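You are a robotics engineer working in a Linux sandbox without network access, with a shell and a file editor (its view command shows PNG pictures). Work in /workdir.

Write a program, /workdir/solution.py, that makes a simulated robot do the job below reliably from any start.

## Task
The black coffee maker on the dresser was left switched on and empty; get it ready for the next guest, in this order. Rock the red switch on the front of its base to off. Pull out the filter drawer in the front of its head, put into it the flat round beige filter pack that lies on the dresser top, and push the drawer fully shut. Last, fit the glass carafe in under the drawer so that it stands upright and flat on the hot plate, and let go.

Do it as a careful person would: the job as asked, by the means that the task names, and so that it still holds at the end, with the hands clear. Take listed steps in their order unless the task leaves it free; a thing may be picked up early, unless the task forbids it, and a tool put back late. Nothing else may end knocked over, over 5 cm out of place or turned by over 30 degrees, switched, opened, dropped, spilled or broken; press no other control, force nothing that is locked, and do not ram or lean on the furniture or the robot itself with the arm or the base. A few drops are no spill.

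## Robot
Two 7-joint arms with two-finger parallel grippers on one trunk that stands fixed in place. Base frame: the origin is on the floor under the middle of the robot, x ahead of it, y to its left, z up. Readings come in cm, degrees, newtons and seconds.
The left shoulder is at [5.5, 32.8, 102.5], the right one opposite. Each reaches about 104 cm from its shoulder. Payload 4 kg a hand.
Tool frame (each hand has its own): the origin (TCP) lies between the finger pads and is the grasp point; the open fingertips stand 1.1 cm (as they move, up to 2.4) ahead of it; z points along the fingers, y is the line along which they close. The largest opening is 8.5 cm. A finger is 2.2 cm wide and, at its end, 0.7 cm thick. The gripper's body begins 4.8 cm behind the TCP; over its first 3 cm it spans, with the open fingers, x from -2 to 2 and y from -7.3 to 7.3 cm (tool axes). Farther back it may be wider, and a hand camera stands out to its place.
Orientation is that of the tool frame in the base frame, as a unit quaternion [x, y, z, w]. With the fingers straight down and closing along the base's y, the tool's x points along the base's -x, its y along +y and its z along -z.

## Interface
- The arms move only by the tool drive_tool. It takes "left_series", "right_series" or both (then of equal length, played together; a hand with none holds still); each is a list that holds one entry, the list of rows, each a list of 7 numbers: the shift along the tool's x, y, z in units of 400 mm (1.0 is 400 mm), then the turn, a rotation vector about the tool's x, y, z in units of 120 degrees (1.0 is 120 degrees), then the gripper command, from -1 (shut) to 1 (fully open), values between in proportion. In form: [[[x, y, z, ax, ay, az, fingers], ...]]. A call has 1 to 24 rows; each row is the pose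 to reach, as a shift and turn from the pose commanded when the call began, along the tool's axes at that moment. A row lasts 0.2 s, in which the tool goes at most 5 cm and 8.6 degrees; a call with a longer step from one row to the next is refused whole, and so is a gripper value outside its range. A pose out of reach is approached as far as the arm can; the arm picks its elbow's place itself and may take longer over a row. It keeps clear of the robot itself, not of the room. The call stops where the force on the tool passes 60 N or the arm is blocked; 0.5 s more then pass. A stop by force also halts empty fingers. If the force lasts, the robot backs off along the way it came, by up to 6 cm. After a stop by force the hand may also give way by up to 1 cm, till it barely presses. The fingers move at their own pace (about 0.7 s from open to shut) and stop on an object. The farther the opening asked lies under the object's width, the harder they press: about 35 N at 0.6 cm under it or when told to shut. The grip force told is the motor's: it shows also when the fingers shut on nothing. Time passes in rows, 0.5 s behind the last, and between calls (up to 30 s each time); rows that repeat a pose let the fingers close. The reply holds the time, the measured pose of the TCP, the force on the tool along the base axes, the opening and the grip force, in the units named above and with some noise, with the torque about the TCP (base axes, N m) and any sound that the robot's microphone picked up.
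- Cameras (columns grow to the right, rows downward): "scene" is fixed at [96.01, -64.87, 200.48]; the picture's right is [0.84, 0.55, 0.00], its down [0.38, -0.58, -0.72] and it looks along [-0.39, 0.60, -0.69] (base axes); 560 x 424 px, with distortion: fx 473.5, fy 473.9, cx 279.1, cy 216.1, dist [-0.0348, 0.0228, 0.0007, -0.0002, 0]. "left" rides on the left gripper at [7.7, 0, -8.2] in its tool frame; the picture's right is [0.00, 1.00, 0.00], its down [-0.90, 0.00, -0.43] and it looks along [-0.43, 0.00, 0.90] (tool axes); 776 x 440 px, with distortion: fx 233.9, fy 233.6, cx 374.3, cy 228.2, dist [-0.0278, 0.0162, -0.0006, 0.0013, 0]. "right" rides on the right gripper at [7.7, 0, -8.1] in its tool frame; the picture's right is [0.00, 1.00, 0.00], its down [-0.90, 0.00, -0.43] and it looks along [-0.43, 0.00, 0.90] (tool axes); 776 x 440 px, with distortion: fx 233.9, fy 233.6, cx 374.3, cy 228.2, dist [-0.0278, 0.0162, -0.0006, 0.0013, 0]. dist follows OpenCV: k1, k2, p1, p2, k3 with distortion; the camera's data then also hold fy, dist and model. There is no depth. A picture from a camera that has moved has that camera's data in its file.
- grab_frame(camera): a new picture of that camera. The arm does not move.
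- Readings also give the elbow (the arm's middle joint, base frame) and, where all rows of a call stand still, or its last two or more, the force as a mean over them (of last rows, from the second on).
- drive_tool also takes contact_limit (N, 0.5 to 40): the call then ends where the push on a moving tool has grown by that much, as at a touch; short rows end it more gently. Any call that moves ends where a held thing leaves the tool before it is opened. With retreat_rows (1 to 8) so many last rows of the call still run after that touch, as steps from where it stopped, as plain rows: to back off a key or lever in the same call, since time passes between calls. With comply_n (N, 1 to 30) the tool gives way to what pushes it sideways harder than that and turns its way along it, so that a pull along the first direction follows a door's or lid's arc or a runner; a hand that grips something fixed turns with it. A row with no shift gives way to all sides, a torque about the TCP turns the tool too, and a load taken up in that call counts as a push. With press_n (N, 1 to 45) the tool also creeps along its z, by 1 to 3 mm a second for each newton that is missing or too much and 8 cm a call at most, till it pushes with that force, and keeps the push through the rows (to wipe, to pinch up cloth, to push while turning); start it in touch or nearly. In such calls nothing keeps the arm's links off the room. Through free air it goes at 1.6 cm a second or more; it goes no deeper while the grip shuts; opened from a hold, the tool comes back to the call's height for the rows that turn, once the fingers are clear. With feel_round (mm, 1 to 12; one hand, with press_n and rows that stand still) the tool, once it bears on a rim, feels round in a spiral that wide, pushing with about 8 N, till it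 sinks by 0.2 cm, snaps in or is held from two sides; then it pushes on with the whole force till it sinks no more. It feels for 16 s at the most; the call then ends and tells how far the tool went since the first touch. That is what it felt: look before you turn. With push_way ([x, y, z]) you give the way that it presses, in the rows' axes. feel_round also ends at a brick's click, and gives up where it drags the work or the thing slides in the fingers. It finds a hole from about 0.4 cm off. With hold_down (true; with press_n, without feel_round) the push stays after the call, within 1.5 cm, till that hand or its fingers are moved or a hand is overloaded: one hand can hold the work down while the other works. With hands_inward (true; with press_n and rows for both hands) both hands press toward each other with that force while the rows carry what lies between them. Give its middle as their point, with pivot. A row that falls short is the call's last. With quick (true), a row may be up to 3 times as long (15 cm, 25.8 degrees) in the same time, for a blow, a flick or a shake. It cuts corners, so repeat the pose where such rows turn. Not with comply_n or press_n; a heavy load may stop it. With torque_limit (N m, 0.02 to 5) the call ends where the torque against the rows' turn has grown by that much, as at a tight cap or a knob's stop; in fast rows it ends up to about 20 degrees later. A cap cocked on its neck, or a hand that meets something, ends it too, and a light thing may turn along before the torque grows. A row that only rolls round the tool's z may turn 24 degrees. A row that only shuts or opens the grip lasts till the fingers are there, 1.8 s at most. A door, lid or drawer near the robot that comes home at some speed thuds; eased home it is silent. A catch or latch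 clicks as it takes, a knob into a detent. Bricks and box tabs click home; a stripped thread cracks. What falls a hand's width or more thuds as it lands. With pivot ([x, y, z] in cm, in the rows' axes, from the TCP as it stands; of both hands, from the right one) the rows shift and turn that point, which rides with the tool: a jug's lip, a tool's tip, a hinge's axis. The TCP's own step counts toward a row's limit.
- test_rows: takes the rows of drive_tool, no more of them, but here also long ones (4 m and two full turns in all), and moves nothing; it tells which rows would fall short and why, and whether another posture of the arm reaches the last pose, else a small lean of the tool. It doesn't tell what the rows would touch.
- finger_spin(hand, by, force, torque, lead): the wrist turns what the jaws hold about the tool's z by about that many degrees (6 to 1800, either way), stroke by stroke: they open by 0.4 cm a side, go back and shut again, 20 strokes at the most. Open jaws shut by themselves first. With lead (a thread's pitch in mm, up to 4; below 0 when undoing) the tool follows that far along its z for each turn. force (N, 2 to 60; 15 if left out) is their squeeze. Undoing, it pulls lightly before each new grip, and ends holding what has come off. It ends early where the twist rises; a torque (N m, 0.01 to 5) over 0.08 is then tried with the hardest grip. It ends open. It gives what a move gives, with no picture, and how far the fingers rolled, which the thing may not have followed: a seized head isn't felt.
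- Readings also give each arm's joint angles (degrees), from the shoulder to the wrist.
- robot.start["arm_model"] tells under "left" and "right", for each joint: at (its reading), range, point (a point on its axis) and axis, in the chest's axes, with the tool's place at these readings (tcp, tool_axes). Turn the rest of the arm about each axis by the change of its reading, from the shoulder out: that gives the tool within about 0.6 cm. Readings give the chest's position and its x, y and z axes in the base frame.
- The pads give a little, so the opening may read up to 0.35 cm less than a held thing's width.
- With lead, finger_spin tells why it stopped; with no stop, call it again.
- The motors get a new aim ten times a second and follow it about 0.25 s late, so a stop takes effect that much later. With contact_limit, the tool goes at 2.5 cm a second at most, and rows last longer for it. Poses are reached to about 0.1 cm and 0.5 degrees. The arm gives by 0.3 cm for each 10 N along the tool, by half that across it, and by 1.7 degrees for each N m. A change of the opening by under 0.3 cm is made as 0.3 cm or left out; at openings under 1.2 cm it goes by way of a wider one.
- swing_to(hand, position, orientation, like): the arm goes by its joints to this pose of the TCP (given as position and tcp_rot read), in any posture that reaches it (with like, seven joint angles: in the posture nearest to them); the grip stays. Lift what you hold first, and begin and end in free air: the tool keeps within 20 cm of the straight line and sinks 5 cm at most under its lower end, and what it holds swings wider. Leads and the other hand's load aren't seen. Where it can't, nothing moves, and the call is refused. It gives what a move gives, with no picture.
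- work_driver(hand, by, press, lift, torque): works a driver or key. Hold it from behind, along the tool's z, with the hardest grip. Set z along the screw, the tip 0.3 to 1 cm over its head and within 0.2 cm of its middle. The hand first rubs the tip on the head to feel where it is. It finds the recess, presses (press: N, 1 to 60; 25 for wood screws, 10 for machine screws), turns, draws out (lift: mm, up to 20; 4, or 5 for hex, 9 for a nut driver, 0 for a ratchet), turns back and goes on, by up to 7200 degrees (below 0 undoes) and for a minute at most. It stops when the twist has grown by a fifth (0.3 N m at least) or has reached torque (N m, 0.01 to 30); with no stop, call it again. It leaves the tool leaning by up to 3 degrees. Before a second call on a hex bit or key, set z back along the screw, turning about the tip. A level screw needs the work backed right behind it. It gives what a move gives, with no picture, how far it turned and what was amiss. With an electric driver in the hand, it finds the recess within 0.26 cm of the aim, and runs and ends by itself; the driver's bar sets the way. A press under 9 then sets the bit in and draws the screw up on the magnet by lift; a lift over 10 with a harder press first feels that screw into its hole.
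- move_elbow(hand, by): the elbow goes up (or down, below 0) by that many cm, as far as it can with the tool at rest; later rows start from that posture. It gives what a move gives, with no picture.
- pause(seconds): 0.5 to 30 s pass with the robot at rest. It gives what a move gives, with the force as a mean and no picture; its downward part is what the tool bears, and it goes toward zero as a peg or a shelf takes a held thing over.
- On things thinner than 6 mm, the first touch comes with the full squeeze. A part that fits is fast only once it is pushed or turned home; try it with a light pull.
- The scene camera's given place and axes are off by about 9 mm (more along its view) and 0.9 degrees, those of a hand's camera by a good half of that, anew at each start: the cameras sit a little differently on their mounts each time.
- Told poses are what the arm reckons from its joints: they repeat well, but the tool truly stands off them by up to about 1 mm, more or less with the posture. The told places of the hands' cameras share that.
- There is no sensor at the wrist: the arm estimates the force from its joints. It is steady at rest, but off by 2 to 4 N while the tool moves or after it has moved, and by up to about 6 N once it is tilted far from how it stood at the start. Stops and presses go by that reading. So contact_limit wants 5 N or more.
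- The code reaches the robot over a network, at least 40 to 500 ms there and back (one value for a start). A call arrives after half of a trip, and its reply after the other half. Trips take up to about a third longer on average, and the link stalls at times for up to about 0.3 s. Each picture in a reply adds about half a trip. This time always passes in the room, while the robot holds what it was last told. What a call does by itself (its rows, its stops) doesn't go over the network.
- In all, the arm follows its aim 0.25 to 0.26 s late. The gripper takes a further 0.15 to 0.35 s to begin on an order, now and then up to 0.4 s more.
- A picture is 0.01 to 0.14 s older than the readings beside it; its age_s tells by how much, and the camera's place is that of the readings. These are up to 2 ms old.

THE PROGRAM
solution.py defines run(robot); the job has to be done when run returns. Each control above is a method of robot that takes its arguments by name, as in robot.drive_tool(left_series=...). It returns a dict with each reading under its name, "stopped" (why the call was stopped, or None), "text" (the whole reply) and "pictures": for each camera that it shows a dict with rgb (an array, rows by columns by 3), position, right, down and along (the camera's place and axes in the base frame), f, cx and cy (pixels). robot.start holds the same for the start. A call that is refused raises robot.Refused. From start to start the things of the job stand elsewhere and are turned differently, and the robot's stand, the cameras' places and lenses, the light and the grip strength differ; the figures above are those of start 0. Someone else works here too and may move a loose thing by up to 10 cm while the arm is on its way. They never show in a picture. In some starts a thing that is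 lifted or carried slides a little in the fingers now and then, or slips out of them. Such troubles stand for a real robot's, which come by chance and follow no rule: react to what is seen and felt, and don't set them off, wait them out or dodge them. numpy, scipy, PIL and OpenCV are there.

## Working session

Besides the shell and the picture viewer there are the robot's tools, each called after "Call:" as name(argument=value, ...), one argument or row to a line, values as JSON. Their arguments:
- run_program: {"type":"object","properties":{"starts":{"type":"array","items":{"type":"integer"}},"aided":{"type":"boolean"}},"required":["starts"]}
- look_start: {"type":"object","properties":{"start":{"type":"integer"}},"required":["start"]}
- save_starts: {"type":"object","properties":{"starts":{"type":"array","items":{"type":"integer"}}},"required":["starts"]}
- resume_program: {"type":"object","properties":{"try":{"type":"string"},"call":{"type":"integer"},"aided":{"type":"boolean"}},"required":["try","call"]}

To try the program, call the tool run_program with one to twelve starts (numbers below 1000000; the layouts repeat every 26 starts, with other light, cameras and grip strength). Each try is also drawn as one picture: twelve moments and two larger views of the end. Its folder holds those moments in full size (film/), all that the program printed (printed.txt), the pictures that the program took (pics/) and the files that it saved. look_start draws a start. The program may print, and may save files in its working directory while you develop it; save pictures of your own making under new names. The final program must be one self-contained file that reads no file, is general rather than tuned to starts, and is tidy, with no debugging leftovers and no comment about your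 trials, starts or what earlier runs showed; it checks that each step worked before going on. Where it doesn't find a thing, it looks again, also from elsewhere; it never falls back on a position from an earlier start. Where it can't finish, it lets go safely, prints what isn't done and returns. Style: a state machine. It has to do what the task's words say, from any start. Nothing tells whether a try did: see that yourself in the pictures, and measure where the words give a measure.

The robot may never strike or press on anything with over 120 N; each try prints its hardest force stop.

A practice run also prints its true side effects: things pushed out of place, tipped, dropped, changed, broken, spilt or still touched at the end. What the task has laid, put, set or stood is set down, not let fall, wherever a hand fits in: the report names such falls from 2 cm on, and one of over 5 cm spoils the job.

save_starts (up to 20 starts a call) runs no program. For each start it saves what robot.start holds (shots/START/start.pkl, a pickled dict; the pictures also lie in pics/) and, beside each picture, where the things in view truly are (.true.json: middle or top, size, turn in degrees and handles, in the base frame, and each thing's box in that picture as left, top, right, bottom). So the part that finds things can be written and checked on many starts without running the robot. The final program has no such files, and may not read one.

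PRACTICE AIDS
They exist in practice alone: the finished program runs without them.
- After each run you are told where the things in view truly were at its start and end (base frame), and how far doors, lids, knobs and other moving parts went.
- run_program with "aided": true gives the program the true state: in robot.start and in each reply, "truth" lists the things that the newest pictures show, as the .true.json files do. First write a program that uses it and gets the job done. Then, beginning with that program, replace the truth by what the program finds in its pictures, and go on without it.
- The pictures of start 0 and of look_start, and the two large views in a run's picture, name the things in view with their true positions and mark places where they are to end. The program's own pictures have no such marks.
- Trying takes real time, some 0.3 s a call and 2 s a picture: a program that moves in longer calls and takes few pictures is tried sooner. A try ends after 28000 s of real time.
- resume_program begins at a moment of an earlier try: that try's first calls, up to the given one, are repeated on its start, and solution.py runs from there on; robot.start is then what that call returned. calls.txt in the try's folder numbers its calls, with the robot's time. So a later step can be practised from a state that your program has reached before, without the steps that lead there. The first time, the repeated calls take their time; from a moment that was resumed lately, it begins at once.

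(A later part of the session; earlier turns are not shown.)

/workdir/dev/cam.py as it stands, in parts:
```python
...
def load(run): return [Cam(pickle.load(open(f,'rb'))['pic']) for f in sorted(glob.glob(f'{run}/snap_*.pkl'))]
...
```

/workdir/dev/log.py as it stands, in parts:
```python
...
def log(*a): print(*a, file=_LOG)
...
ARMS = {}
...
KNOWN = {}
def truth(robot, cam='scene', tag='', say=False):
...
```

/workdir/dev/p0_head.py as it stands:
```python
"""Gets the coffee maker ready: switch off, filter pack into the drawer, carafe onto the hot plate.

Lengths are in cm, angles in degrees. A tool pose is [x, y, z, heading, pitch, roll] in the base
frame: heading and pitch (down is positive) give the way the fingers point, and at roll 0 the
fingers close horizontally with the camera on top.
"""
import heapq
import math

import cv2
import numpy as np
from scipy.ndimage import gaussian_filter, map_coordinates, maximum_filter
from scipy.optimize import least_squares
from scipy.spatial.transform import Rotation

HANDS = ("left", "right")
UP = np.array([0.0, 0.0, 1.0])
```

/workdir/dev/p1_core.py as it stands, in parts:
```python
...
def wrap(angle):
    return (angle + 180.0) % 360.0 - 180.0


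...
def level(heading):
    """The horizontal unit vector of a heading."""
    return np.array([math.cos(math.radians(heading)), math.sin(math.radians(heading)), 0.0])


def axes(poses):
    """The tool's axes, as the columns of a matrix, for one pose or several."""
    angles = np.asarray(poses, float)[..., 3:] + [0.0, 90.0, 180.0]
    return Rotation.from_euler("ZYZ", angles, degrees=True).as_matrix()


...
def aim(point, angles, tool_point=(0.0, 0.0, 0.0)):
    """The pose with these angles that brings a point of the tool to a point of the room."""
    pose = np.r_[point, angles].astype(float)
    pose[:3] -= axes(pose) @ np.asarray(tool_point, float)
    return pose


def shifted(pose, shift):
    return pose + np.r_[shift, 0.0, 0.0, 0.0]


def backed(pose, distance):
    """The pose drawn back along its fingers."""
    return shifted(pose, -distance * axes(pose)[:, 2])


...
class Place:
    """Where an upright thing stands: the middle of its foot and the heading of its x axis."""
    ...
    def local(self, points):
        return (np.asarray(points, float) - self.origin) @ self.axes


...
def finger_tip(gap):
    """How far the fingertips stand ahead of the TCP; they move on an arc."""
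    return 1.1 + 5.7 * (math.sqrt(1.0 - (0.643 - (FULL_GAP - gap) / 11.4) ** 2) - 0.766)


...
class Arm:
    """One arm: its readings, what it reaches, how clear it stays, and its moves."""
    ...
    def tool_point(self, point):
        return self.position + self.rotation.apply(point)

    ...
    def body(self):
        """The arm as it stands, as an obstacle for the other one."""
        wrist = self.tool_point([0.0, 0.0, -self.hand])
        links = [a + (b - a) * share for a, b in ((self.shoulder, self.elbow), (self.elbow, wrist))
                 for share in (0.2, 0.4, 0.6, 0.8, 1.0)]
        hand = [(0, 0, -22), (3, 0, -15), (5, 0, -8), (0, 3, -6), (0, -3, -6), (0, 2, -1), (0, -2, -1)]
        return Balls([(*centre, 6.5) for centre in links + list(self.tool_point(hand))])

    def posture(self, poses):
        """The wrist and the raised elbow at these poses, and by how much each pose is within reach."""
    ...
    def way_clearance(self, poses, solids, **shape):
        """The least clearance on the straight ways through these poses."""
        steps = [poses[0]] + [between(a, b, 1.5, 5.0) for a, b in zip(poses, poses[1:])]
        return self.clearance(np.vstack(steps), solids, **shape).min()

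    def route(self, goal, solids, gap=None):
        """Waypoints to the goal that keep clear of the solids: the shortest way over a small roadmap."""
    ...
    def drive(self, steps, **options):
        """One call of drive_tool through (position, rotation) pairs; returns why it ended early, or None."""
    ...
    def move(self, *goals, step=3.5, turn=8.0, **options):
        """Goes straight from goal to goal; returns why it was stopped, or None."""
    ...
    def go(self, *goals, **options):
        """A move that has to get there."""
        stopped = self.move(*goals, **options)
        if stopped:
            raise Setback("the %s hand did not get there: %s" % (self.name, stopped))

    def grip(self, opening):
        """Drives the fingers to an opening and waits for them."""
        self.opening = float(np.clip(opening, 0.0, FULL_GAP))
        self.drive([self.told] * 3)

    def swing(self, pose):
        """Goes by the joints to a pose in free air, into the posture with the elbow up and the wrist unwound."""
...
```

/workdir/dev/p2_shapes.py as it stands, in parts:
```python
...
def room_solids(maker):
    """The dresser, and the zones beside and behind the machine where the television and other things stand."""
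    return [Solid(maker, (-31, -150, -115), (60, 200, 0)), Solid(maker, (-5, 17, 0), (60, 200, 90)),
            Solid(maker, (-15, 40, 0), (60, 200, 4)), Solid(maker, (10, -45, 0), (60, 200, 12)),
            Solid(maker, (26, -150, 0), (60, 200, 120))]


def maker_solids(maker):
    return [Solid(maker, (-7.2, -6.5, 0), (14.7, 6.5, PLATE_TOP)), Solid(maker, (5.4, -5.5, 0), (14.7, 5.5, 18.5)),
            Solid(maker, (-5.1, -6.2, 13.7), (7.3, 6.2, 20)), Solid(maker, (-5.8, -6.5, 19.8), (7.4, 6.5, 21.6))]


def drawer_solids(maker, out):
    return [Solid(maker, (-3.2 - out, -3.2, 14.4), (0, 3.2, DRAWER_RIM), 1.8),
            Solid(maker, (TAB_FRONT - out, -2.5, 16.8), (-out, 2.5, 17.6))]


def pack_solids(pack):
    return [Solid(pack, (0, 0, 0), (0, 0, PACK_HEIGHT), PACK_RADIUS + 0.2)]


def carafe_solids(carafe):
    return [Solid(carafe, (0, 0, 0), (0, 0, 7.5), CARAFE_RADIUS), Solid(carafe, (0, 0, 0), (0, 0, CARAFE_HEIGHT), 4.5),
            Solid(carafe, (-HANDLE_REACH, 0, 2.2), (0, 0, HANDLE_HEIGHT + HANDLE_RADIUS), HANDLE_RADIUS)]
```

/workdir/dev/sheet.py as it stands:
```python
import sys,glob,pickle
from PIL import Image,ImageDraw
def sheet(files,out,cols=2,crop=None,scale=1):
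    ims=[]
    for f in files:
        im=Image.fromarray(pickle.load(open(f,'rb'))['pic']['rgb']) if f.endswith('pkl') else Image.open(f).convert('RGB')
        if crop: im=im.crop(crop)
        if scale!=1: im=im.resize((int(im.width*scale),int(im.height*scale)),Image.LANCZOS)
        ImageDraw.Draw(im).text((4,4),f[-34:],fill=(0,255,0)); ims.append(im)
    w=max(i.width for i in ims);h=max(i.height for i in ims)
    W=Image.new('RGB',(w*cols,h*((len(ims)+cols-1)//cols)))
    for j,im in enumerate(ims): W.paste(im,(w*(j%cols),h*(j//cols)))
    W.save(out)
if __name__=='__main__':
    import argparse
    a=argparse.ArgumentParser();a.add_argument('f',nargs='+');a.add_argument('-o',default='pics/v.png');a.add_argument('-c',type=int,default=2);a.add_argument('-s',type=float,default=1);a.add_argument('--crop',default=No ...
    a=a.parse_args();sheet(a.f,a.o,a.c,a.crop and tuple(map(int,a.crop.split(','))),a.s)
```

```bash
cd /workdir && ls runs/010_start7 | tr '\n' ' '; grep -v TRUTH runs/010_start7/log.txt | sed -n 8,22p | cut -c1-150; python dev/sheet.py runs/010_start7/snap_*grip.pkl runs/010_start7/snap_07*.pkl -c 3 --crop 270,220,480,400 -s 2.3 && echo ok
```

```text
calls.txt film film.png log.txt pics printed.txt snap_00_pre.pkl snap_01_grip.pkl snap_02_lift.pkl snap_03_lift.pkl snap_04_post.pkl snap_05_pre.pkl snap_06_grip.pkl snap_07_lift.pkl snap_08_lift.pkl snap_09_post.pkl snap_10_pre.pkl snap_11_grip.pkl snap_12_lift.pkl snap_13_lift.pkl snap_14_post.pkl snap_15_pre.pkl snap_16_grip.pkl snap_17_lift.pkl snap_18_lift.pkl snap_19_post.pkl snap_20_pre.pkl snap_21_grip.pkl snap_22_lift.pkl snap_23_lift.pkl snap_24_post.pkl solution.py l  26.6 travel<run             [50.98, 18.31, 120.61, -10.52, 29.58, -0.43] F[-1.7, -0.9, -1.7] g8.53 q[-11, -15, -28, 116, 4, 17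, -13] 
l  29.1 run<<module>           [54.36, 17.74, 118.58, -10.53, 29.83, -0.46] F[-1.3, 0.4, -0.8] g8.53 q[-23, -9, -40, 116, 12, 12, -20] 
l  30.5 run<<module>           [56.95, 17.27, 117.09, -10.53, 29.83, -0.46] F[-1.9, -0.6, -1.5] g8.53 q[-47, -4, -65, 114, 28, 9, -35] 
l  33.0 grip<run               [56.89, 17.21, 117.12, -10.71, 29.67, -0.49] F[-2.1, -0.7, -1.9] g6.47 q[-46, -4, -64, 114, 27, 9, -34] stopped in row 
l  34.4 run<<module>           [56.86, 17.44, 118.51, -9.85, 30.12, -0.04] F[-3.1, -0.2, -2.3] g6.40 q[-39, -5, -56, 112, 22, 12, -29] 
l  36.6 run<<module>           [56.84, 17.45, 118.56, -9.85, 30.12, -0.04] F[-1.9, 0.6, -1.8] g6.40 q[-38, -5, -56, 112, 22, 12, -29] 
l  38.4 run<<module>           [56.88, 17.45, 117.09, -9.95, 30.01, -0.15] F[-2.9, 0.9, 1.6] g6.47 q[-47, -4, -65, 114, 30, 10, -37] 
l  40.2 grip<run               [56.88, 17.45, 116.95, -9.95, 30.01, -0.15] F[-1.9, 0.6, -1.1] g8.35 q[-47, -4, -65, 114, 30, 10, -37] 
l  41.8 run<<module>           [50.8, 18.58, 120.55, -10.06, 29.85, -0.25] F[-2.9, 0.1, -2.1] g8.35 q[-11, -15, -28, 116, 6, 18, -14] 
l  43.7 grip<run               [50.82, 18.53, 120.53, -9.95, 29.86, -0.13] F[-3.1, 0.3, -1.8] g8.35 q[-11, -15, -28, 116, 6, 18, -15] 
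l  44.7 travel<run             [50.75, 18.48, 120.52, -9.95, 29.86, -0.13] F[-1.9, 0.4, -2.1] g8.35 q[-11, -15, -28, 116, 6, 18, -15] 
l  46.4 run<<module>           [54.13, 17.89, 118.53, -9.95, 30.01, -0.15] F[-2.0, 1.1, -1.7] g8.35 q[-23, -9, -40, 116, 13, 12, -22] 
l  47.8 run<<module>           [56.74, 17.46, 117.06, -9.95, 30.01, -0.15] F[-2.8, -0.2, -2.0] g8.35 q[-45, -5, -63, 114, 28, 10, -36] 
l  49.6 grip<run               [56.71, 17.44, 117.04, -9.95, 30.01, -0.15] F[-2.8, 0.0, -1.8] g6.20 q[-45, -5, -63, 114, 28, 10, -36] 
l  51.1 run<<module>           [56.7, 17.39, 118.54, -10.06, 30.01, -0.26] F[-2.5, -0.3, -1.9] g6.20 q[-36, -5, -54, 112, 22, 12, -29] 
ok
```

View /workdir/pics/v.png

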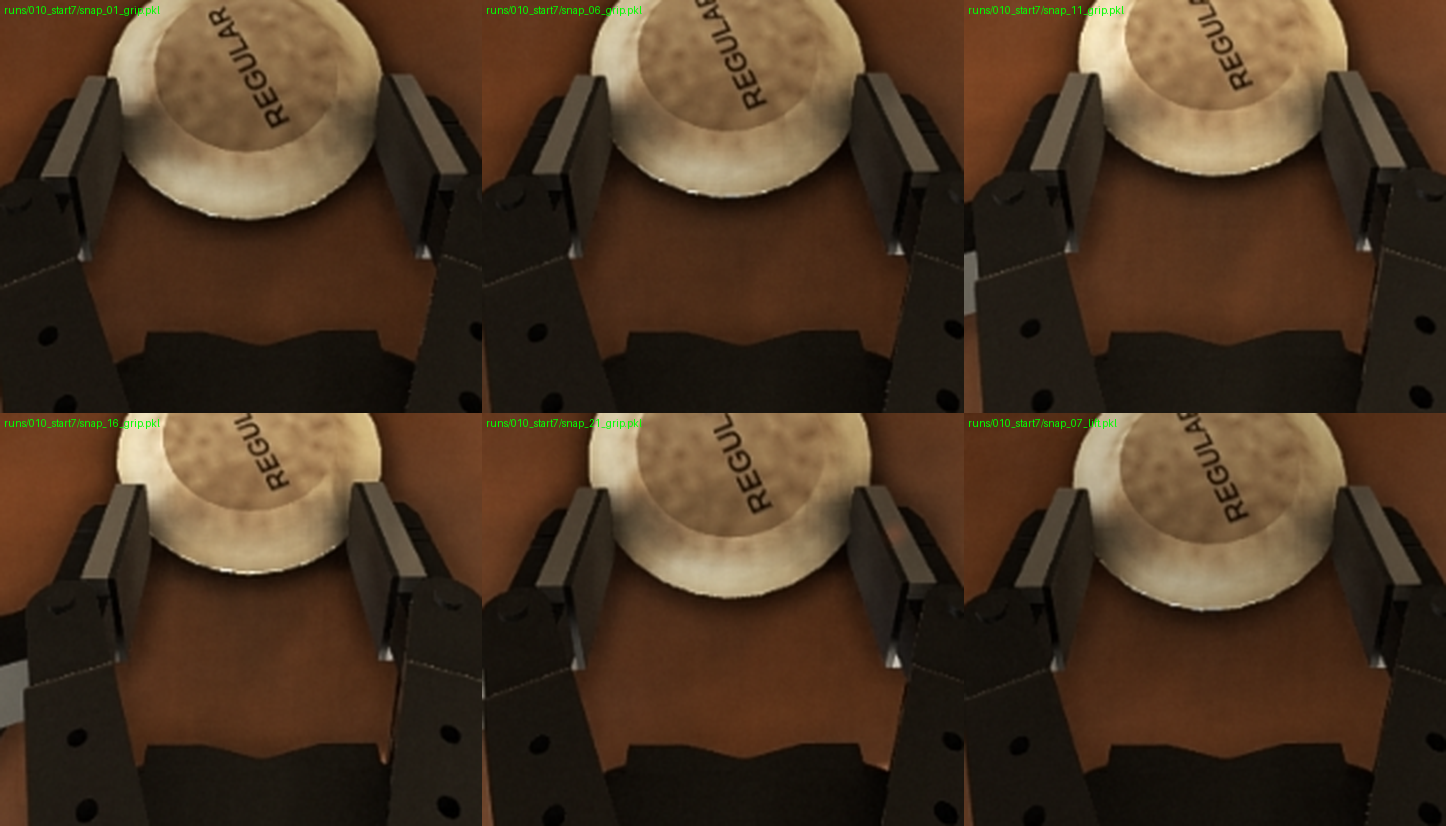

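```bash
cd /workdir && grep "stopped in row" runs/010_start7/log.txt | cut -c120-; cat > dev/e6.py <<'EOF'
def run(robot):
    A = {h: Arm(robot, h) for h in HANDS}; ARMS.update(A)
    M, P, C = truth(robot, None)
    for a in A.values():
        a.drive([(a.position + np.array([-6, 0, 11]) * k / 4, a.rotation) for k in range(1, 5)])
        home = np.array([42, 30 * a.side, 146, -15 * a.side, 25, 0.])
        a.swing(home); a.told = home[:3], Rotation.from_matrix(axes(home))
    a = A['left']; o = A['right']
    def world(out=0, pack=True, car=True): return room_solids(M) + maker_solids(M) + drawer_solids(M, out) + (pack_solids(P) if pack else []) + (carafe_solids(C) if car else []) + [o.body()]
    def travel(goal, w): a.go(*a.route(goal, w))
    a.grip(0)
    ang = (M.yaw - 10, 30, 0)
    tip = lambda p: aim(M.at(p), ang, (-1.1, 0, 2.4))
    travel(tip([-11, -4, 5]), world())
    a.go(tip([-6.65, -4, 3]))
    a.go(tip([-6.65, -4, 2.1]), tip([-7, -4, 1.65]), step=.25)
    a.go(tip([-8, -4, 2]), tip([-11, -4, 5]))
    M, P, C = truth(robot, 'left', 'off', True)
    a.grip(7)
    tab = lambda x: aim(M.at([x, 0, 17.3]), (M.yaw, 15, 0), (0, 0, finger_tip(5)))
    travel(tab(-11), world())
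    a.go(tab(-5.9), step=1.5)
    a.grip(0)
    a.go(tab(-6.9), step=.2); print('pull force', a.force)
    a.go(tab(-16.2), step=.8)
    a.grip(7)
    a.go(tab(-21))
    M, P, C = truth(robot, 'left', 'pulled', True)
    a.grip(8.3)
    c = 1.6
    low = lambda p, ang: aim(p, ang, (-1.1, 0, finger_tip(6.3)))
    ang = (M.yaw - 20, 30, 0)
    def grasp(): return low(P.origin + [0, 0, .2] - (c + .3) * level(ang[0]), ang)
    travel(backed(grasp(), 6), world(10))
    M, P, C = truth(robot, 'left', 'pack')
    g = grasp()
    a.go(backed(g, 3)); a.go(g, step=1)
    a.grip(5.4)
    print('gap', a.gap)
    truth(robot, 'left', 'packgrip', True)
    a.load = np.array([[.2, 0, 3.4, 3.6]])
    a.go(shifted(g, [0, 0, 1.5]))
    pitch = max(p for p in range(30, 56) if a.posture(np.array([low(M.at([-11.6, 0, z]), (M.yaw, p, 0)) for z in (21, 17)]))[2].min() > 0)
    print('pitch', pitch)
    ang = (M.yaw, pitch, 0)
    travel(low(M.at([-14, 0, 24.5]), (M.yaw, 25, 0)), world(10, False))
    truth(robot, 'left', 'above', True); print(a.gap)
    a.go(low(M.at([-11.6, 0, 21]), ang))
    a.go(low(M.at([-11.5, 0, 18.5]), ang), step=1)
    for k in range(12):
        s = a.move(low(M.at([-11.2, 0, 14.7 + 3.5 - .25 * k]), ang), step=.3, contact_limit=6)
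        M1, P1, _ = truth(robot, 'left', 'down')
        print('h', 3.5 - .25 * k, s, a.force, M1.origin, 'pack', M.local(P1.origin).round(2), KNOWN['regular coffee filter pack']['tilt'], a.gap)
        if s or M1.origin[2] > 115.05: break
    a.go(shifted(a.pose, [0, 0, .3]))
    a.grip(a.gap + .5)
    truth(robot, 'left', 'rel', True)
    a.go(backed(a.pose, 6))
    a.load = np.zeros((0, 4))
    M, P, C = truth(robot, 'left', 'out')
    a.grip(0)
    push = lambda x: aim(M.at([x, 0, 17.2]), (M.yaw, 10, 0), (0, 0, 2.4))
    travel(push(-21), world(10, False))
    a.go(push(-18), step=1.5)
    a.go(push(-8.6), step=.8)
    for x in (-8.1, -7.8, -7.6, -7.4):
        a.go(push(x), step=.2); truth(robot, 'left', 'push', True); print(x, a.force)
    a.go(push(-13))
    M, P, C = truth(robot, 'left', 'shut', True)
    a.grip(3.5)
    d = float(np.clip(wrap(M.yaw - 30 * np.sign(wrap(M.yaw - C.yaw)) - C.yaw), -85, 85))
    hold = lambda c: aim(c.at([-8.55, 0, 5.8]), (c.yaw + d, 20, 0), (0, 0, 1.2))
    print('delta', d, a.way_clearance([backed(hold(C), 6), hold(C)], world(0, False, False)))
    travel(backed(hold(C), 6), world(0, False))
    M, P, C = truth(robot, 'left', 'carafe', True)
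    a.go(backed(hold(C), 5)); a.go(hold(C), step=1)
    truth(robot, 'left', 'around', True)
    a.grip(0)
    truth(robot, 'left', 'cgrip', True); print(a.gap, a.force)
    a.go(shifted(hold(C), [0, 0, 1]), step=.5)
    truth(robot, 'left', 'clift', True); print(a.gap, a.force)
    yaw = M.yaw - d + 10 * np.sign(d)
    at = lambda p: hold(Place(M.at(p), yaw))
    a.go(at([-14, 0, 1]), step=2, turn=5)
    truth(robot, 'left', 'cfront', True)
    a.go(at([-13, 0, 3.4]), at([-.2, 0, 3.4]), step=1.5)
    truth(robot, 'left', 'cover', True); print(a.gap, a.force)
    a.go(at([-.2, 0, 2.5]), step=.3)
    truth(robot, 'left', 'cdown', True); print(a.gap, a.force)
    a.grip(3.5)
    a.go(backed(a.pose, 6), step=1.5)
    truth(robot, 'left', 'cend', True)
    a.go(shifted(backed(a.pose, 6), [0, 0, 6]))
    truth(robot, 'left', 'cend')
EOF
cat dev/p0_head.py dev/p1_core.py dev/p2_shapes.py dev/log.py dev/e6.py > solution.py
```

```text
14, 27, 9, -34] stopped in row 3 (left hand): the held thing left the tool; the commanded pose is now the measured one
```

Call:
run_program(
  starts=[7],
  aided=true,
)

```text
start 7: the program ran to its end; ended at 138 s after 93 calls; force stops 0; side effects: none; picture: runs/011_start7/film.png
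truly, at the start (base frame, cm): coffee maker switch middle [71.2, 2.5, 116.3], turned to 12.0 degrees (shut -12.0, open 12.0); coffee maker filter drawer middle [77.1, 6.5, 131.1], slid to 0.0 (shut 0.0, open 10.0); regular coffee filter pack middle [59.4, 17.0, 115.7], turned 16.0 degrees; coffee carafe middle [63.2, -16.3, 119.9], turned -105.0 degrees; coffee maker hot plate top [77.8, 6.5, 117.5], turned -90.0 degrees; top dresser drawer middle [67.3, 51.3, 90.7], slid to 0.0 (shut 0.0, open 35.2); television power key middle [76.4, 24.6, 126.0], slid to -0.0 (shut 0.0, open 0.2); television channel up key middle [76.4, 24.6, 129.0], slid to -0.0 (shut 0.0, open 0.2); television channel down key middle [76.4, 24.6, 132.0], slid to -0.0 (shut 0.0, open 0.2)
truly, at the end (base frame, cm): coffee maker switch middle [71.1, 2.6, 116.2], turned to -12.0 degrees (shut -12.0, open 12.0); coffee maker filter drawer middle [77.1, 6.6, 131.1], slid to 0.0 (shut 0.0, open 10.0); regular coffee filter pack middle [60.1, 16.8, 115.7], turned 16.0 degrees; coffee carafe middle [76.3, 8.7, 122.4], turned -70.0 degrees; coffee maker hot plate top [77.7, 6.6, 117.5], turned -90.0 degrees; television volume up key middle [76.4, 24.6, 135.0], slid to -0.0 (shut 0.0, open 0.2); television channel down key middle [76.4, 24.6, 132.0], slid to -0.0 (shut 0.0, open 0.2); television volume down key middle [76.4, 24.6, 138.0], slid to -0.0 (shut 0.0, open 0.2); television channel up key middle [76.4, 24.6, 129.0], slid to -0.0 (shut 0.0, open 0.2); television power key middle [76.4, 24.6, 126.0], slid to -0.0 (shut 0.0, open 0.2); coffee maker middle [81.9, 6.6, 125.8], turned -90.0 degrees; coffee maker water tank middle [88.6, 6.5, 125.2], turned -90.0 degrees
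truly, parts that move: coffee maker switch turns from -12 (shut) to 12 (open) degrees: 12 at the start, -12 to 12 on the way, -12 at the end; coffee maker filter drawer slides from 0 (shut) to 100 (open) mm: 0 at the start, 0 to 100 on the way, 0 at the end; top dresser drawer slides from 0 (shut) to 352 (open) mm: 0 at the start, 0 to 0 on the way, 0 at the end; television power key slides from 0 (shut) to 2 (open) mm: -0 at the start, -0 to -0 on the way, -0 at the end; television channel up key slides from 0 (shut) to 2 (open) mm: -0 at the start, -0 to -0 on the way, -0 at the end; television channel down key slides from 0 (shut) to 2 (open) mm: -0 at the start, -0 to -0 on the way, -0 at the end; television volume down key slides from 0 (shut) to 2 (open) mm: -0 at the start, -0 to -0 on the way, -0 at the end; television volume up key slides from 0 (shut) to 2 (open) mm: -0 at the start, -0 to -0 on the way, -0 at the end
17.6  10.3   0. ] 0 5.45
h 2.5 None [-2.7 -0.2 -2.2] [ 77.7   6.5 115. ] pack [-17.6  10.3   0. ] 0 5.45
h 2.25 None [-1.8 -1.2 -1.7] [ 77.7   6.5 115. ] pack [-17.6  10.3   0. ] 0 5.45
h 2.0 None [-1.6 -0.6 -1.1] [ 77.7   6.5 115. ] pack [-17.6  10.3   0. ] 0 5.45
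h 1.75 None [ 0.2 -1.   2.1] [ 77.7   6.5 115. ] pack [-17.6  10.3   0. ] 0 5.45
h 1.5 None [ 0.6 -1.8  6.1] [ 77.7   6.5 115. ] pack [-17.6  10.3   0. ] 0 5.45
h 1.25 None [ 0.4 -1.8  7.3] [ 77.6   6.5 115. ] pack [-17.6  10.3   0. ] 0 5.45
h 1.0 None [-0.9 -2.3  9.1] [ 77.6   6.5 115.1] pack [-17.6  10.3   0. ] 0 5.45
TRUTH rel maker [ 77.7   6.5 115. ] 0.0 0 sw -12.0 dr 10.0 pack [-17.6  10.3   0. ] 0 car [-15.04 -24.81   0.  ] -105.0 0
TRUTH push maker [ 77.5   6.5 115. ] 0.0 0 sw -12.0 dr 0.4 pack [-17.4  10.3   0. ] 0 car [-14.84 -24.81   0.  ] -105.0 0
-8.1 [-6.  -1.4 -1.4]
TRUTH push maker [ 77.5   6.5 115. ] 0.0 0 sw -12.0 dr 0.11 pack [-17.4  10.3   0. ] 0 car [-14.84 -24.81   0.  ] -105.0 0
-7.8 [-6.3 -0.9 -1.2]
TRUTH push maker [ 77.6   6.5 115. ] 0.0 0 sw -12.0 dr -0.0 pack [-17.5  10.3   0. ] 0 car [-14.94 -24.81   0.  ] -105.0 0
-7.6 [-7.5 -0.9 -1. ]
TRUTH push maker [ 77.7   6.6 115. ] 0.0 0 sw -12.0 dr -0.0 pack [-17.6  10.2   0. ] 0 car [-15.04 -24.91   0.  ] -105.0 0
-7.4 [-8.8 -0.6 -1.4]
TRUTH shut maker [ 77.7   6.6 115. ] 0.0 0 sw -12.0 dr 0.0 pack [-17.6  10.2   0. ] 0 car [-15.04 -24.91   0.  ] -105.0 0
delta 75.0 3.822985588930757
TRUTH carafe maker [ 77.7   6.6 115. ] 0.0 0 sw -12.0 dr 0.0 pack [-17.6  10.2   0. ] 0 car [-15.04 -24.91   0.  ] -105.0 0
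TRUTH around maker [ 77.7   6.6 115. ] 0.0 0 sw -12.0 dr 0.0 pack [-17.6  10.2   0. ] 0 car [-15.04 -24.91   0.  ] -105.0 0
TRUTH cgrip maker [ 77.7   6.6 115. ] 0.0 0 sw -12.0 dr 0.0 pack [-17.6  10.2   0. ] 0 car [-15.07 -24.8    0.1 ] -106.0 1
1.25 [-2.4  0.3  0. ]
TRUTH clift maker [ 77.7   6.6 115. ] 0.0 0 sw -12.0 dr 0.0 pack [-17.6  10.2   0. ] 0 car [-15.07 -24.7    0.5 ] -106.0 3
1.15 [-1.7  1.1 -3.9]
TRUTH cfront maker [ 77.7   6.6 115. ] 0.0 0 sw -12.0 dr 0.0 pack [-17.6  10.2   0. ] 0 car [-14.12   0.11   0.4 ] -65.0 4
TRUTH cover maker [ 77.7   6.6 115. ] 0.0 0 sw -12.0 dr 0.0 pack [-17.6  10.2   0. ] 0 car [-0.59  0.09  2.9 ] -67.0 4
1.15 [-1.7 -0.8 -1.8]
TRUTH cdown maker [ 77.7   6.6 115. ] 0.0 0 sw -12.0 dr 0.0 pack [-17.6  10.2   0. ] 0 car [-0.62  0.07  2.7 ] -68.0 2
1.2 [-1.   0.9  3.1]
TRUTH cend maker [ 77.7   6.6 115. ] 0.0 0 sw -12.0 dr 0.0 pack [-17.6  10.2   0. ] 0 car [-0.69  0.15  2.5 ] -70.0 0
```

```bash
cd /workdir; head -c 1500 runs/011_start7/printed.txt; ls runs/011_start7 | tr '\n' ' '; python dev/sheet.py runs/011_start7/snap_*_carafe.pkl runs/011_start7/snap_*_clift.pkl runs/011_start7/snap_*_cfront.pkl runs/011_start7/snap_*_cover.pkl runs/011_start7/snap_*_cend.pkl -c 2 -s .85 && echo ok
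```

```text
TRUTH off maker [ 77.8   6.5 115. ] 0.0 0 sw -12.0 dr 0.0 pack [-18.4  10.5   0. ] 0 car [-15.14 -24.81   0.  ] -105.0 0
pull force [ 0.5  0.9 -0.8]
TRUTH pulled maker [ 77.7   6.5 115. ] 0.0 0 sw -12.0 dr 10.0 pack [-18.3  10.5   0. ] 0 car [-15.04 -24.81   0.  ] -105.0 0
gap 5.47
TRUTH packgrip maker [ 77.7   6.5 115. ] 0.0 0 sw -12.0 dr 10.0 pack [-17.6  10.3   0. ] 0 car [-15.04 -24.81   0.  ] -105.0 0
pitch 43
TRUTH above maker [ 77.7   6.5 115. ] 0.0 0 sw -12.0 dr 10.0 pack [-17.6  10.3   0. ] 0 car [-15.04 -24.81   0.  ] -105.0 0
5.45
h 3.5 None [-1.7 -1.4 -0.9] [ 77.7   6.5 115. ] pack [-17.6  10.3   0. ] 0 5.45
h 3.25 None [-1.6 -1.5 -1. ] [ 77.7   6.5 115. ] pack [-17.6  10.3   0. ] 0 5.45
h 3.0 None [-1.7 -0.7 -1.3] [ 77.7   6.5 115. ] pack [-17.6  10.3   0. ] 0 5.45
h 2.75 None [-1.9 -0.7 -1.6] [ 77.7   6.5 115. ] pack [-17.6  10.3   0. ] 0 5.45
h 2.5 None [-2.7 -0.2 -2.2] [ 77.7   6.5 115. ] pack [-17.6  10.3   0. ] 0 5.45
h 2.25 None [-1.8 -1.2 -1.7] [ 77.7   6.5 115. ] pack [-17.6  10.3   0. ] 0 5.45
h 2.0 None [-1.6 -0.6 -1.1] [ 77.7   6.5 115. ] pack [-17.6  10.3   0. ] 0 5.45
h 1.75 None [ 0.2 -1.   2.1] [ 77.7   6.5 115. ] pack [-17.6  10.3   0. ] 0 5.45
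h 1.5 None [ 0.6 -1.8  6.1] [ 77.7   6.5 115. ] pack [-17.6  10.3   0. ] 0 5.45
h 1.25 None [ 0.4 -1.8  7.3] [ 77.6   6.5 115. ] pack [-17.6  10.3   0. ] 0 5.45
h 1.0 None [-0.9 -2.3  9.1] [ 77.6   6.5 115.1] pack [-17.6  10.3   0. ] 0 5.45
TRUTH rel maker [ 77.7   6.5 115. ] 0.0 0 sw -12.0 dr 10.0 pack [-1calls.txt film film.png log.txt pics printed.txt snap_00_off.pkl snap_01_pulled.pkl snap_02_pack.pkl snap_03_packgrip.pkl snap_04_above.pkl snap_05_down.pkl snap_06_down.pkl snap_07_down.pkl snap_08_down.pkl snap_09_down.pkl snap_10_down.pkl snap_11_down.pkl snap_12_down.pkl snap_13_down.pkl snap_14_down.pkl snap_15_down.pkl snap_16_rel.pkl snap_17_out.pkl snap_18_push.pkl snap_19_push.pkl snap_20_push.pkl snap_21_push.pkl snap_22_shut.pkl snap_23_carafe.pkl snap_24_around.pkl snap_25_cgrip.pkl snap_26_clift.pkl snap_27_cfront.pkl snap_28_cover.pkl snap_29_cdown.pkl snap_30_cend.pkl snap_31_cend.pkl solution.py ok
```

View /workdir/pics/v.png

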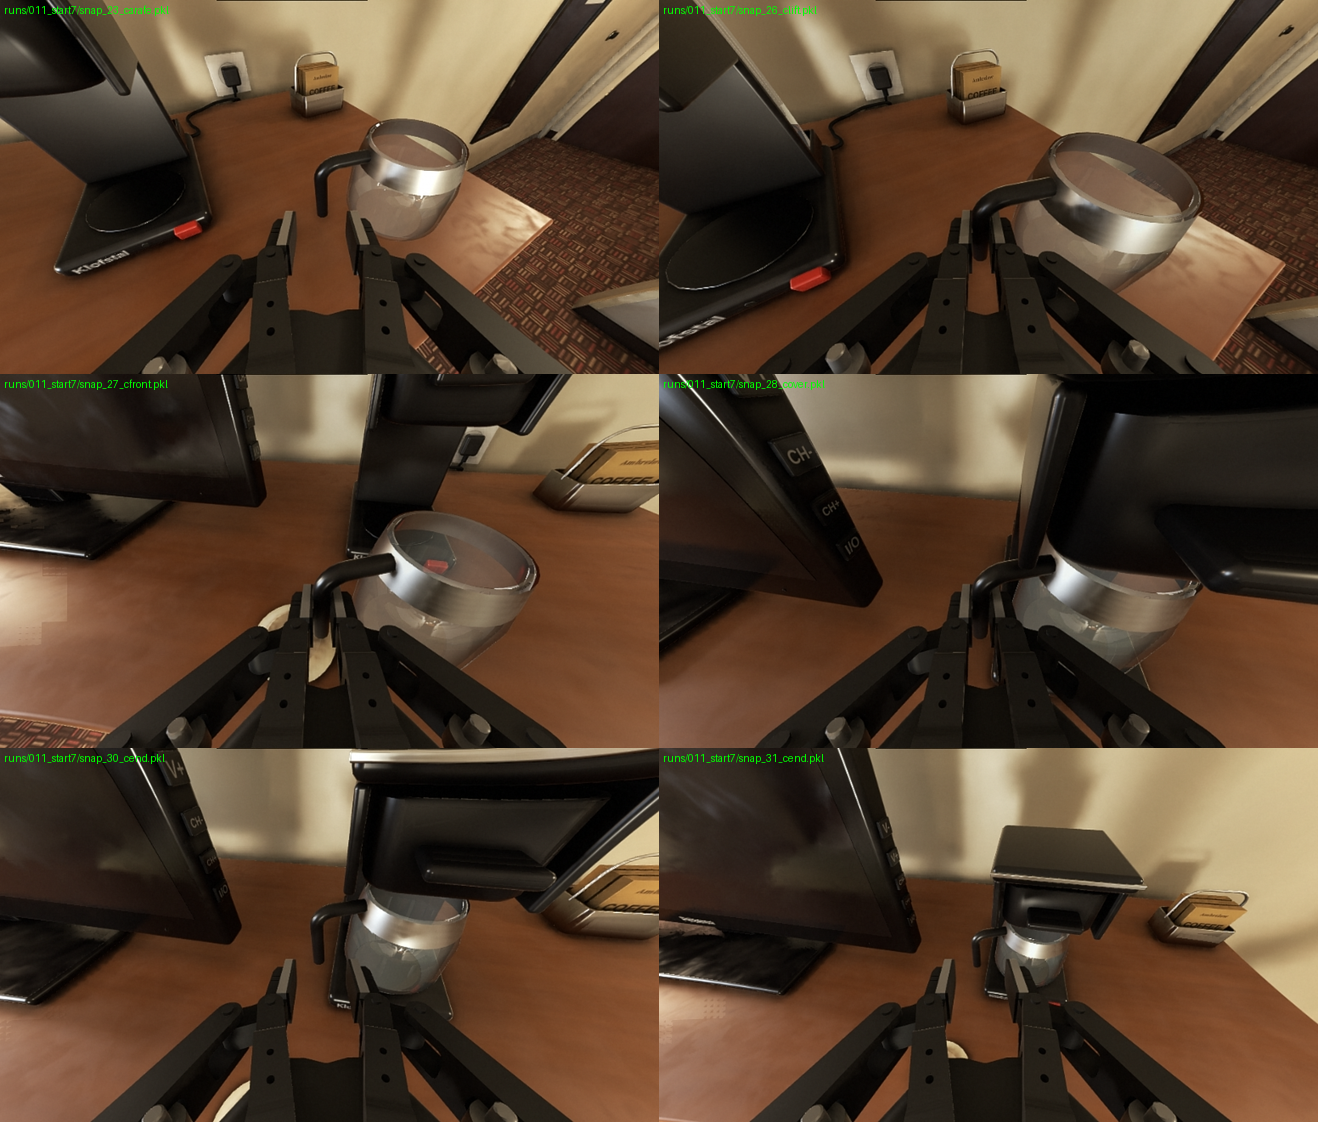

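```bash
cd /workdir && sed -n 14,26p runs/011_start7/calls.txt | cut -c1-120; cat >> dev/log.py <<'EOF'
def resumed(robot):
    if 'arm_model' not in robot.start:
        robot.start['arm_model'] = {h: dict(point=np.array(P_['point']).tolist(), tcp=P_['tcp']) for h, P_ in MODEL.items()}
EOF
python - <<'EOF'
import pickle,numpy as np
s=pickle.load(open('/workdir/shots/0/start.pkl','rb'))
m={h:dict(point=np.round(s['arm_model'][h]['point'],2).tolist(),tcp=np.round(s['arm_model'][h]['tcp'],2).tolist()) for h in('left','right')}
open('/workdir/dev/log.py','a').write('MODEL = %r\n'%m)
EOF
cat > dev/e7.py <<'EOF'
def run(robot):
    print(sorted(k for k in robot.start if not k.startswith(('left', 'right'))))
    resumed(robot)
    A = {h: Arm(robot, h) for h in HANDS}; ARMS.update(A)
    a = A['left']; o = A['right']
    M, P, C = truth(robot, 'left', 'pulled', True)
    def world(out=0, pack=True, car=True): return room_solids(M) + maker_solids(M) + drawer_solids(M, out) + (pack_solids(P) if pack else []) + (carafe_solids(C) if car else []) + [o.body()]
    def travel(goal, w): a.go(*a.route(goal, w))
    low = lambda p, ang, gap: aim(p, ang, (-1.1, 0, finger_tip(gap)))
    travel(low(M.at([-14, 0, 24.5]), (M.yaw, 25, 0), 7), world(10))
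    for gap, head, u in ((7.1, 0, .4), (6.75, 0, -.6), (6.4, 0, -1.0), (7.1, -45, .8), (7.1, -25, .6), (7.6, -45, .8)):
        a.grip(8.5); a.grip(gap - .05)
        ang = (M.yaw + head, 43, 0)
        spot = lambda h: low(M.at([-10, 0, 14.7 + h]) + u * level(ang[0]), ang, gap)
        a.go(shifted(spot(6), -1.5 * level(ang[0]))); a.go(spot(4.8), step=.6)
        out = []
        for h in np.arange(4.4, 1, -.3):
            a.go(spot(h), step=.3)
            f = np.array(robot.pause(seconds=.6)['left_wrist_force'])
            out.append('%.1f:%.1f' % (h, f[2]))
            if f[2] > 2.5: break
        print(gap, a.gap, head, 'y', M.local(a.tool_point([-1.1, 0, finger_tip(gap)])).round(2), ' '.join(out))
        truth(robot, 'left', 'deep')
        a.go(shifted(spot(6), -1.5 * level(ang[0])), step=1)
        M, _, _ = truth(robot, 'left', 'up')
EOF
cat dev/p0_head.py dev/p1_core.py dev/p2_shapes.py dev/log.py dev/e7.py > solution.py
```

```text
14 42.0 s drive_tool
15 43.8 s drive_tool
16 47.1 s drive_tool
17 49.5 s drive_tool
18 50.7 s drive_tool
19 51.0 s grab_frame
20 53.0 s drive_tool
21 55.4 s drive_tool
22 55.7 s grab_frame
23 56.9 s drive_tool
24 58.5 s drive_tool
25 60.7 s drive_tool
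26 61.0 s grab_frame
```

Call:
resume_program(
  try="011_start7",
  call=18,
  aided=true,
)

```text
start 7: the program ran to its end; ended at 231 s after 142 calls; force stops 0; side effects: none; picture: runs/012_start7/film.png
truly, at the start (base frame, cm): coffee maker switch middle [71.2, 2.5, 116.3], turned to 12.0 degrees (shut -12.0, open 12.0); coffee maker filter drawer middle [77.1, 6.5, 131.1], slid to 0.0 (shut 0.0, open 10.0); regular coffee filter pack middle [59.4, 17.0, 115.7], turned 16.0 degrees; coffee carafe middle [63.2, -16.3, 119.9], turned -105.0 degrees; coffee maker hot plate top [77.8, 6.5, 117.5], turned -90.0 degrees; top dresser drawer middle [67.3, 51.3, 90.7], slid to 0.0 (shut 0.0, open 35.2); television power key middle [76.4, 24.6, 126.0], slid to -0.0 (shut 0.0, open 0.2); television channel up key middle [76.4, 24.6, 129.0], slid to -0.0 (shut 0.0, open 0.2); television channel down key middle [76.4, 24.6, 132.0], slid to -0.0 (shut 0.0, open 0.2)
truly, at the end (base frame, cm): coffee maker switch middle [70.9, 2.7, 116.2], turned to -12.0 degrees (shut -12.0, open 12.0); coffee maker filter drawer middle [66.9, 6.8, 131.1], slid to 10.0 (shut 0.0, open 10.0); regular coffee filter pack middle [59.4, 17.0, 115.7], turned 16.0 degrees; brewer basket top [67.6, 6.8, 129.7], turned -91.0 degrees; coffee carafe middle [63.2, -16.3, 119.9], turned -105.0 degrees; coffee maker hot plate top [77.6, 6.6, 117.5], turned -91.0 degrees; television volume down key middle [76.4, 24.6, 138.0], slid to -0.0 (shut 0.0, open 0.2); television volume up key middle [76.4, 24.6, 135.0], slid to -0.0 (shut 0.0, open 0.2); television channel down key middle [76.4, 24.6, 132.0], slid to -0.0 (shut 0.0, open 0.2); coffee maker middle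 [81.8, 6.5, 125.8], turned -91.0 degrees; television channel up key middle [76.4, 24.6, 129.0], slid to -0.0 (shut 0.0, open 0.2); television power key middle [76.4, 24.6, 126.0], slid to -0.0 (shut 0.0, open 0.2); coffee maker water tank middle [88.4, 6.4, 125.2], turned -91.0 degrees; coffee maker cord middle [102.1, -4.7, 115.6]
truly, parts that move: coffee maker switch turns from -12 (shut) to 12 (open) degrees: 12 at the start, -12 to 12 on the way, -12 at the end; coffee maker filter drawer slides from 0 (shut) to 100 (open) mm: 0 at the start, 0 to 100 on the way, 100 at the end; top dresser drawer slides from 0 (shut) to 352 (open) mm: 0 at the start, 0 to 0 on the way, 0 at the end; television power key slides from 0 (shut) to 2 (open) mm: -0 at the start, -0 to -0 on the way, -0 at the end; television channel up key slides from 0 (shut) to 2 (open) mm: -0 at the start, -0 to -0 on the way, -0 at the end; television channel down key slides from 0 (shut) to 2 (open) mm: -0 at the start, -0 to -0 on the way, -0 at the end; television volume down key slides from 0 (shut) to 2 (open) mm: -0 at the start, -0 to -0 on the way, -0 at the end; television volume up key slides from 0 (shut) to 2 (open) mm: -0 at the start, -0 to -0 on the way, -0 at the end
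['arm_model', 'chest axes', 'chest position', 'pictures', 'stopped', 't', 'text', 'truth']
TRUTH pulled maker [ 77.7   6.5 115. ] 0.0 0 sw -12.0 dr 10.0 pack [-18.3  10.5   0. ] 0 car [-15.04 -24.81   0.  ] -105.0 0
7.1 7.05 0 y [-9.64  0.07 18.78] 4.4:-1.4 4.1:-1.5 3.8:2.8
6.75 6.6 0 y [-10.74   0.05  17.09] 4.4:-2.6 4.1:-1.3 3.8:-1.0 3.5:-2.4 3.2:-0.7 2.9:-3.8 2.6:-0.6 2.3:1.3 2.0:3.8
6.4 6.33 0 y [-11.11   0.07  16.63] 4.4:-2.0 4.1:-1.6 3.8:-1.1 3.5:-1.2 3.2:-1.4 2.9:-1.7 2.6:-1.6 2.3:-2.1 2.0:-2.2 1.7:0.6 1.4:4.4
7.1 7.05 -45 y [-9.54 -0.55 16.95] 4.4:-2.4 4.1:-2.1 3.8:-1.9 3.5:-2.4 3.2:-2.4 2.9:-1.8 2.6:-1.3 2.3:-2.4 2.0:0.4 1.7:4.6
7.1 6.95 -25 y [-9.61 -0.26 17.86] 4.4:-2.2 4.1:-1.5 3.8:-1.7 3.5:-1.9 3.2:-0.4 2.9:1.6 2.6:5.1
7.6 7.53 -45 y [-9.56 -0.49 17.19] 4.4:-1.1 4.1:-1.7 3.8:0.0 3.5:-0.8 3.2:-2.0 2.9:-1.8 2.6:-2.2 2.3:1.1 2.0:4.4
```

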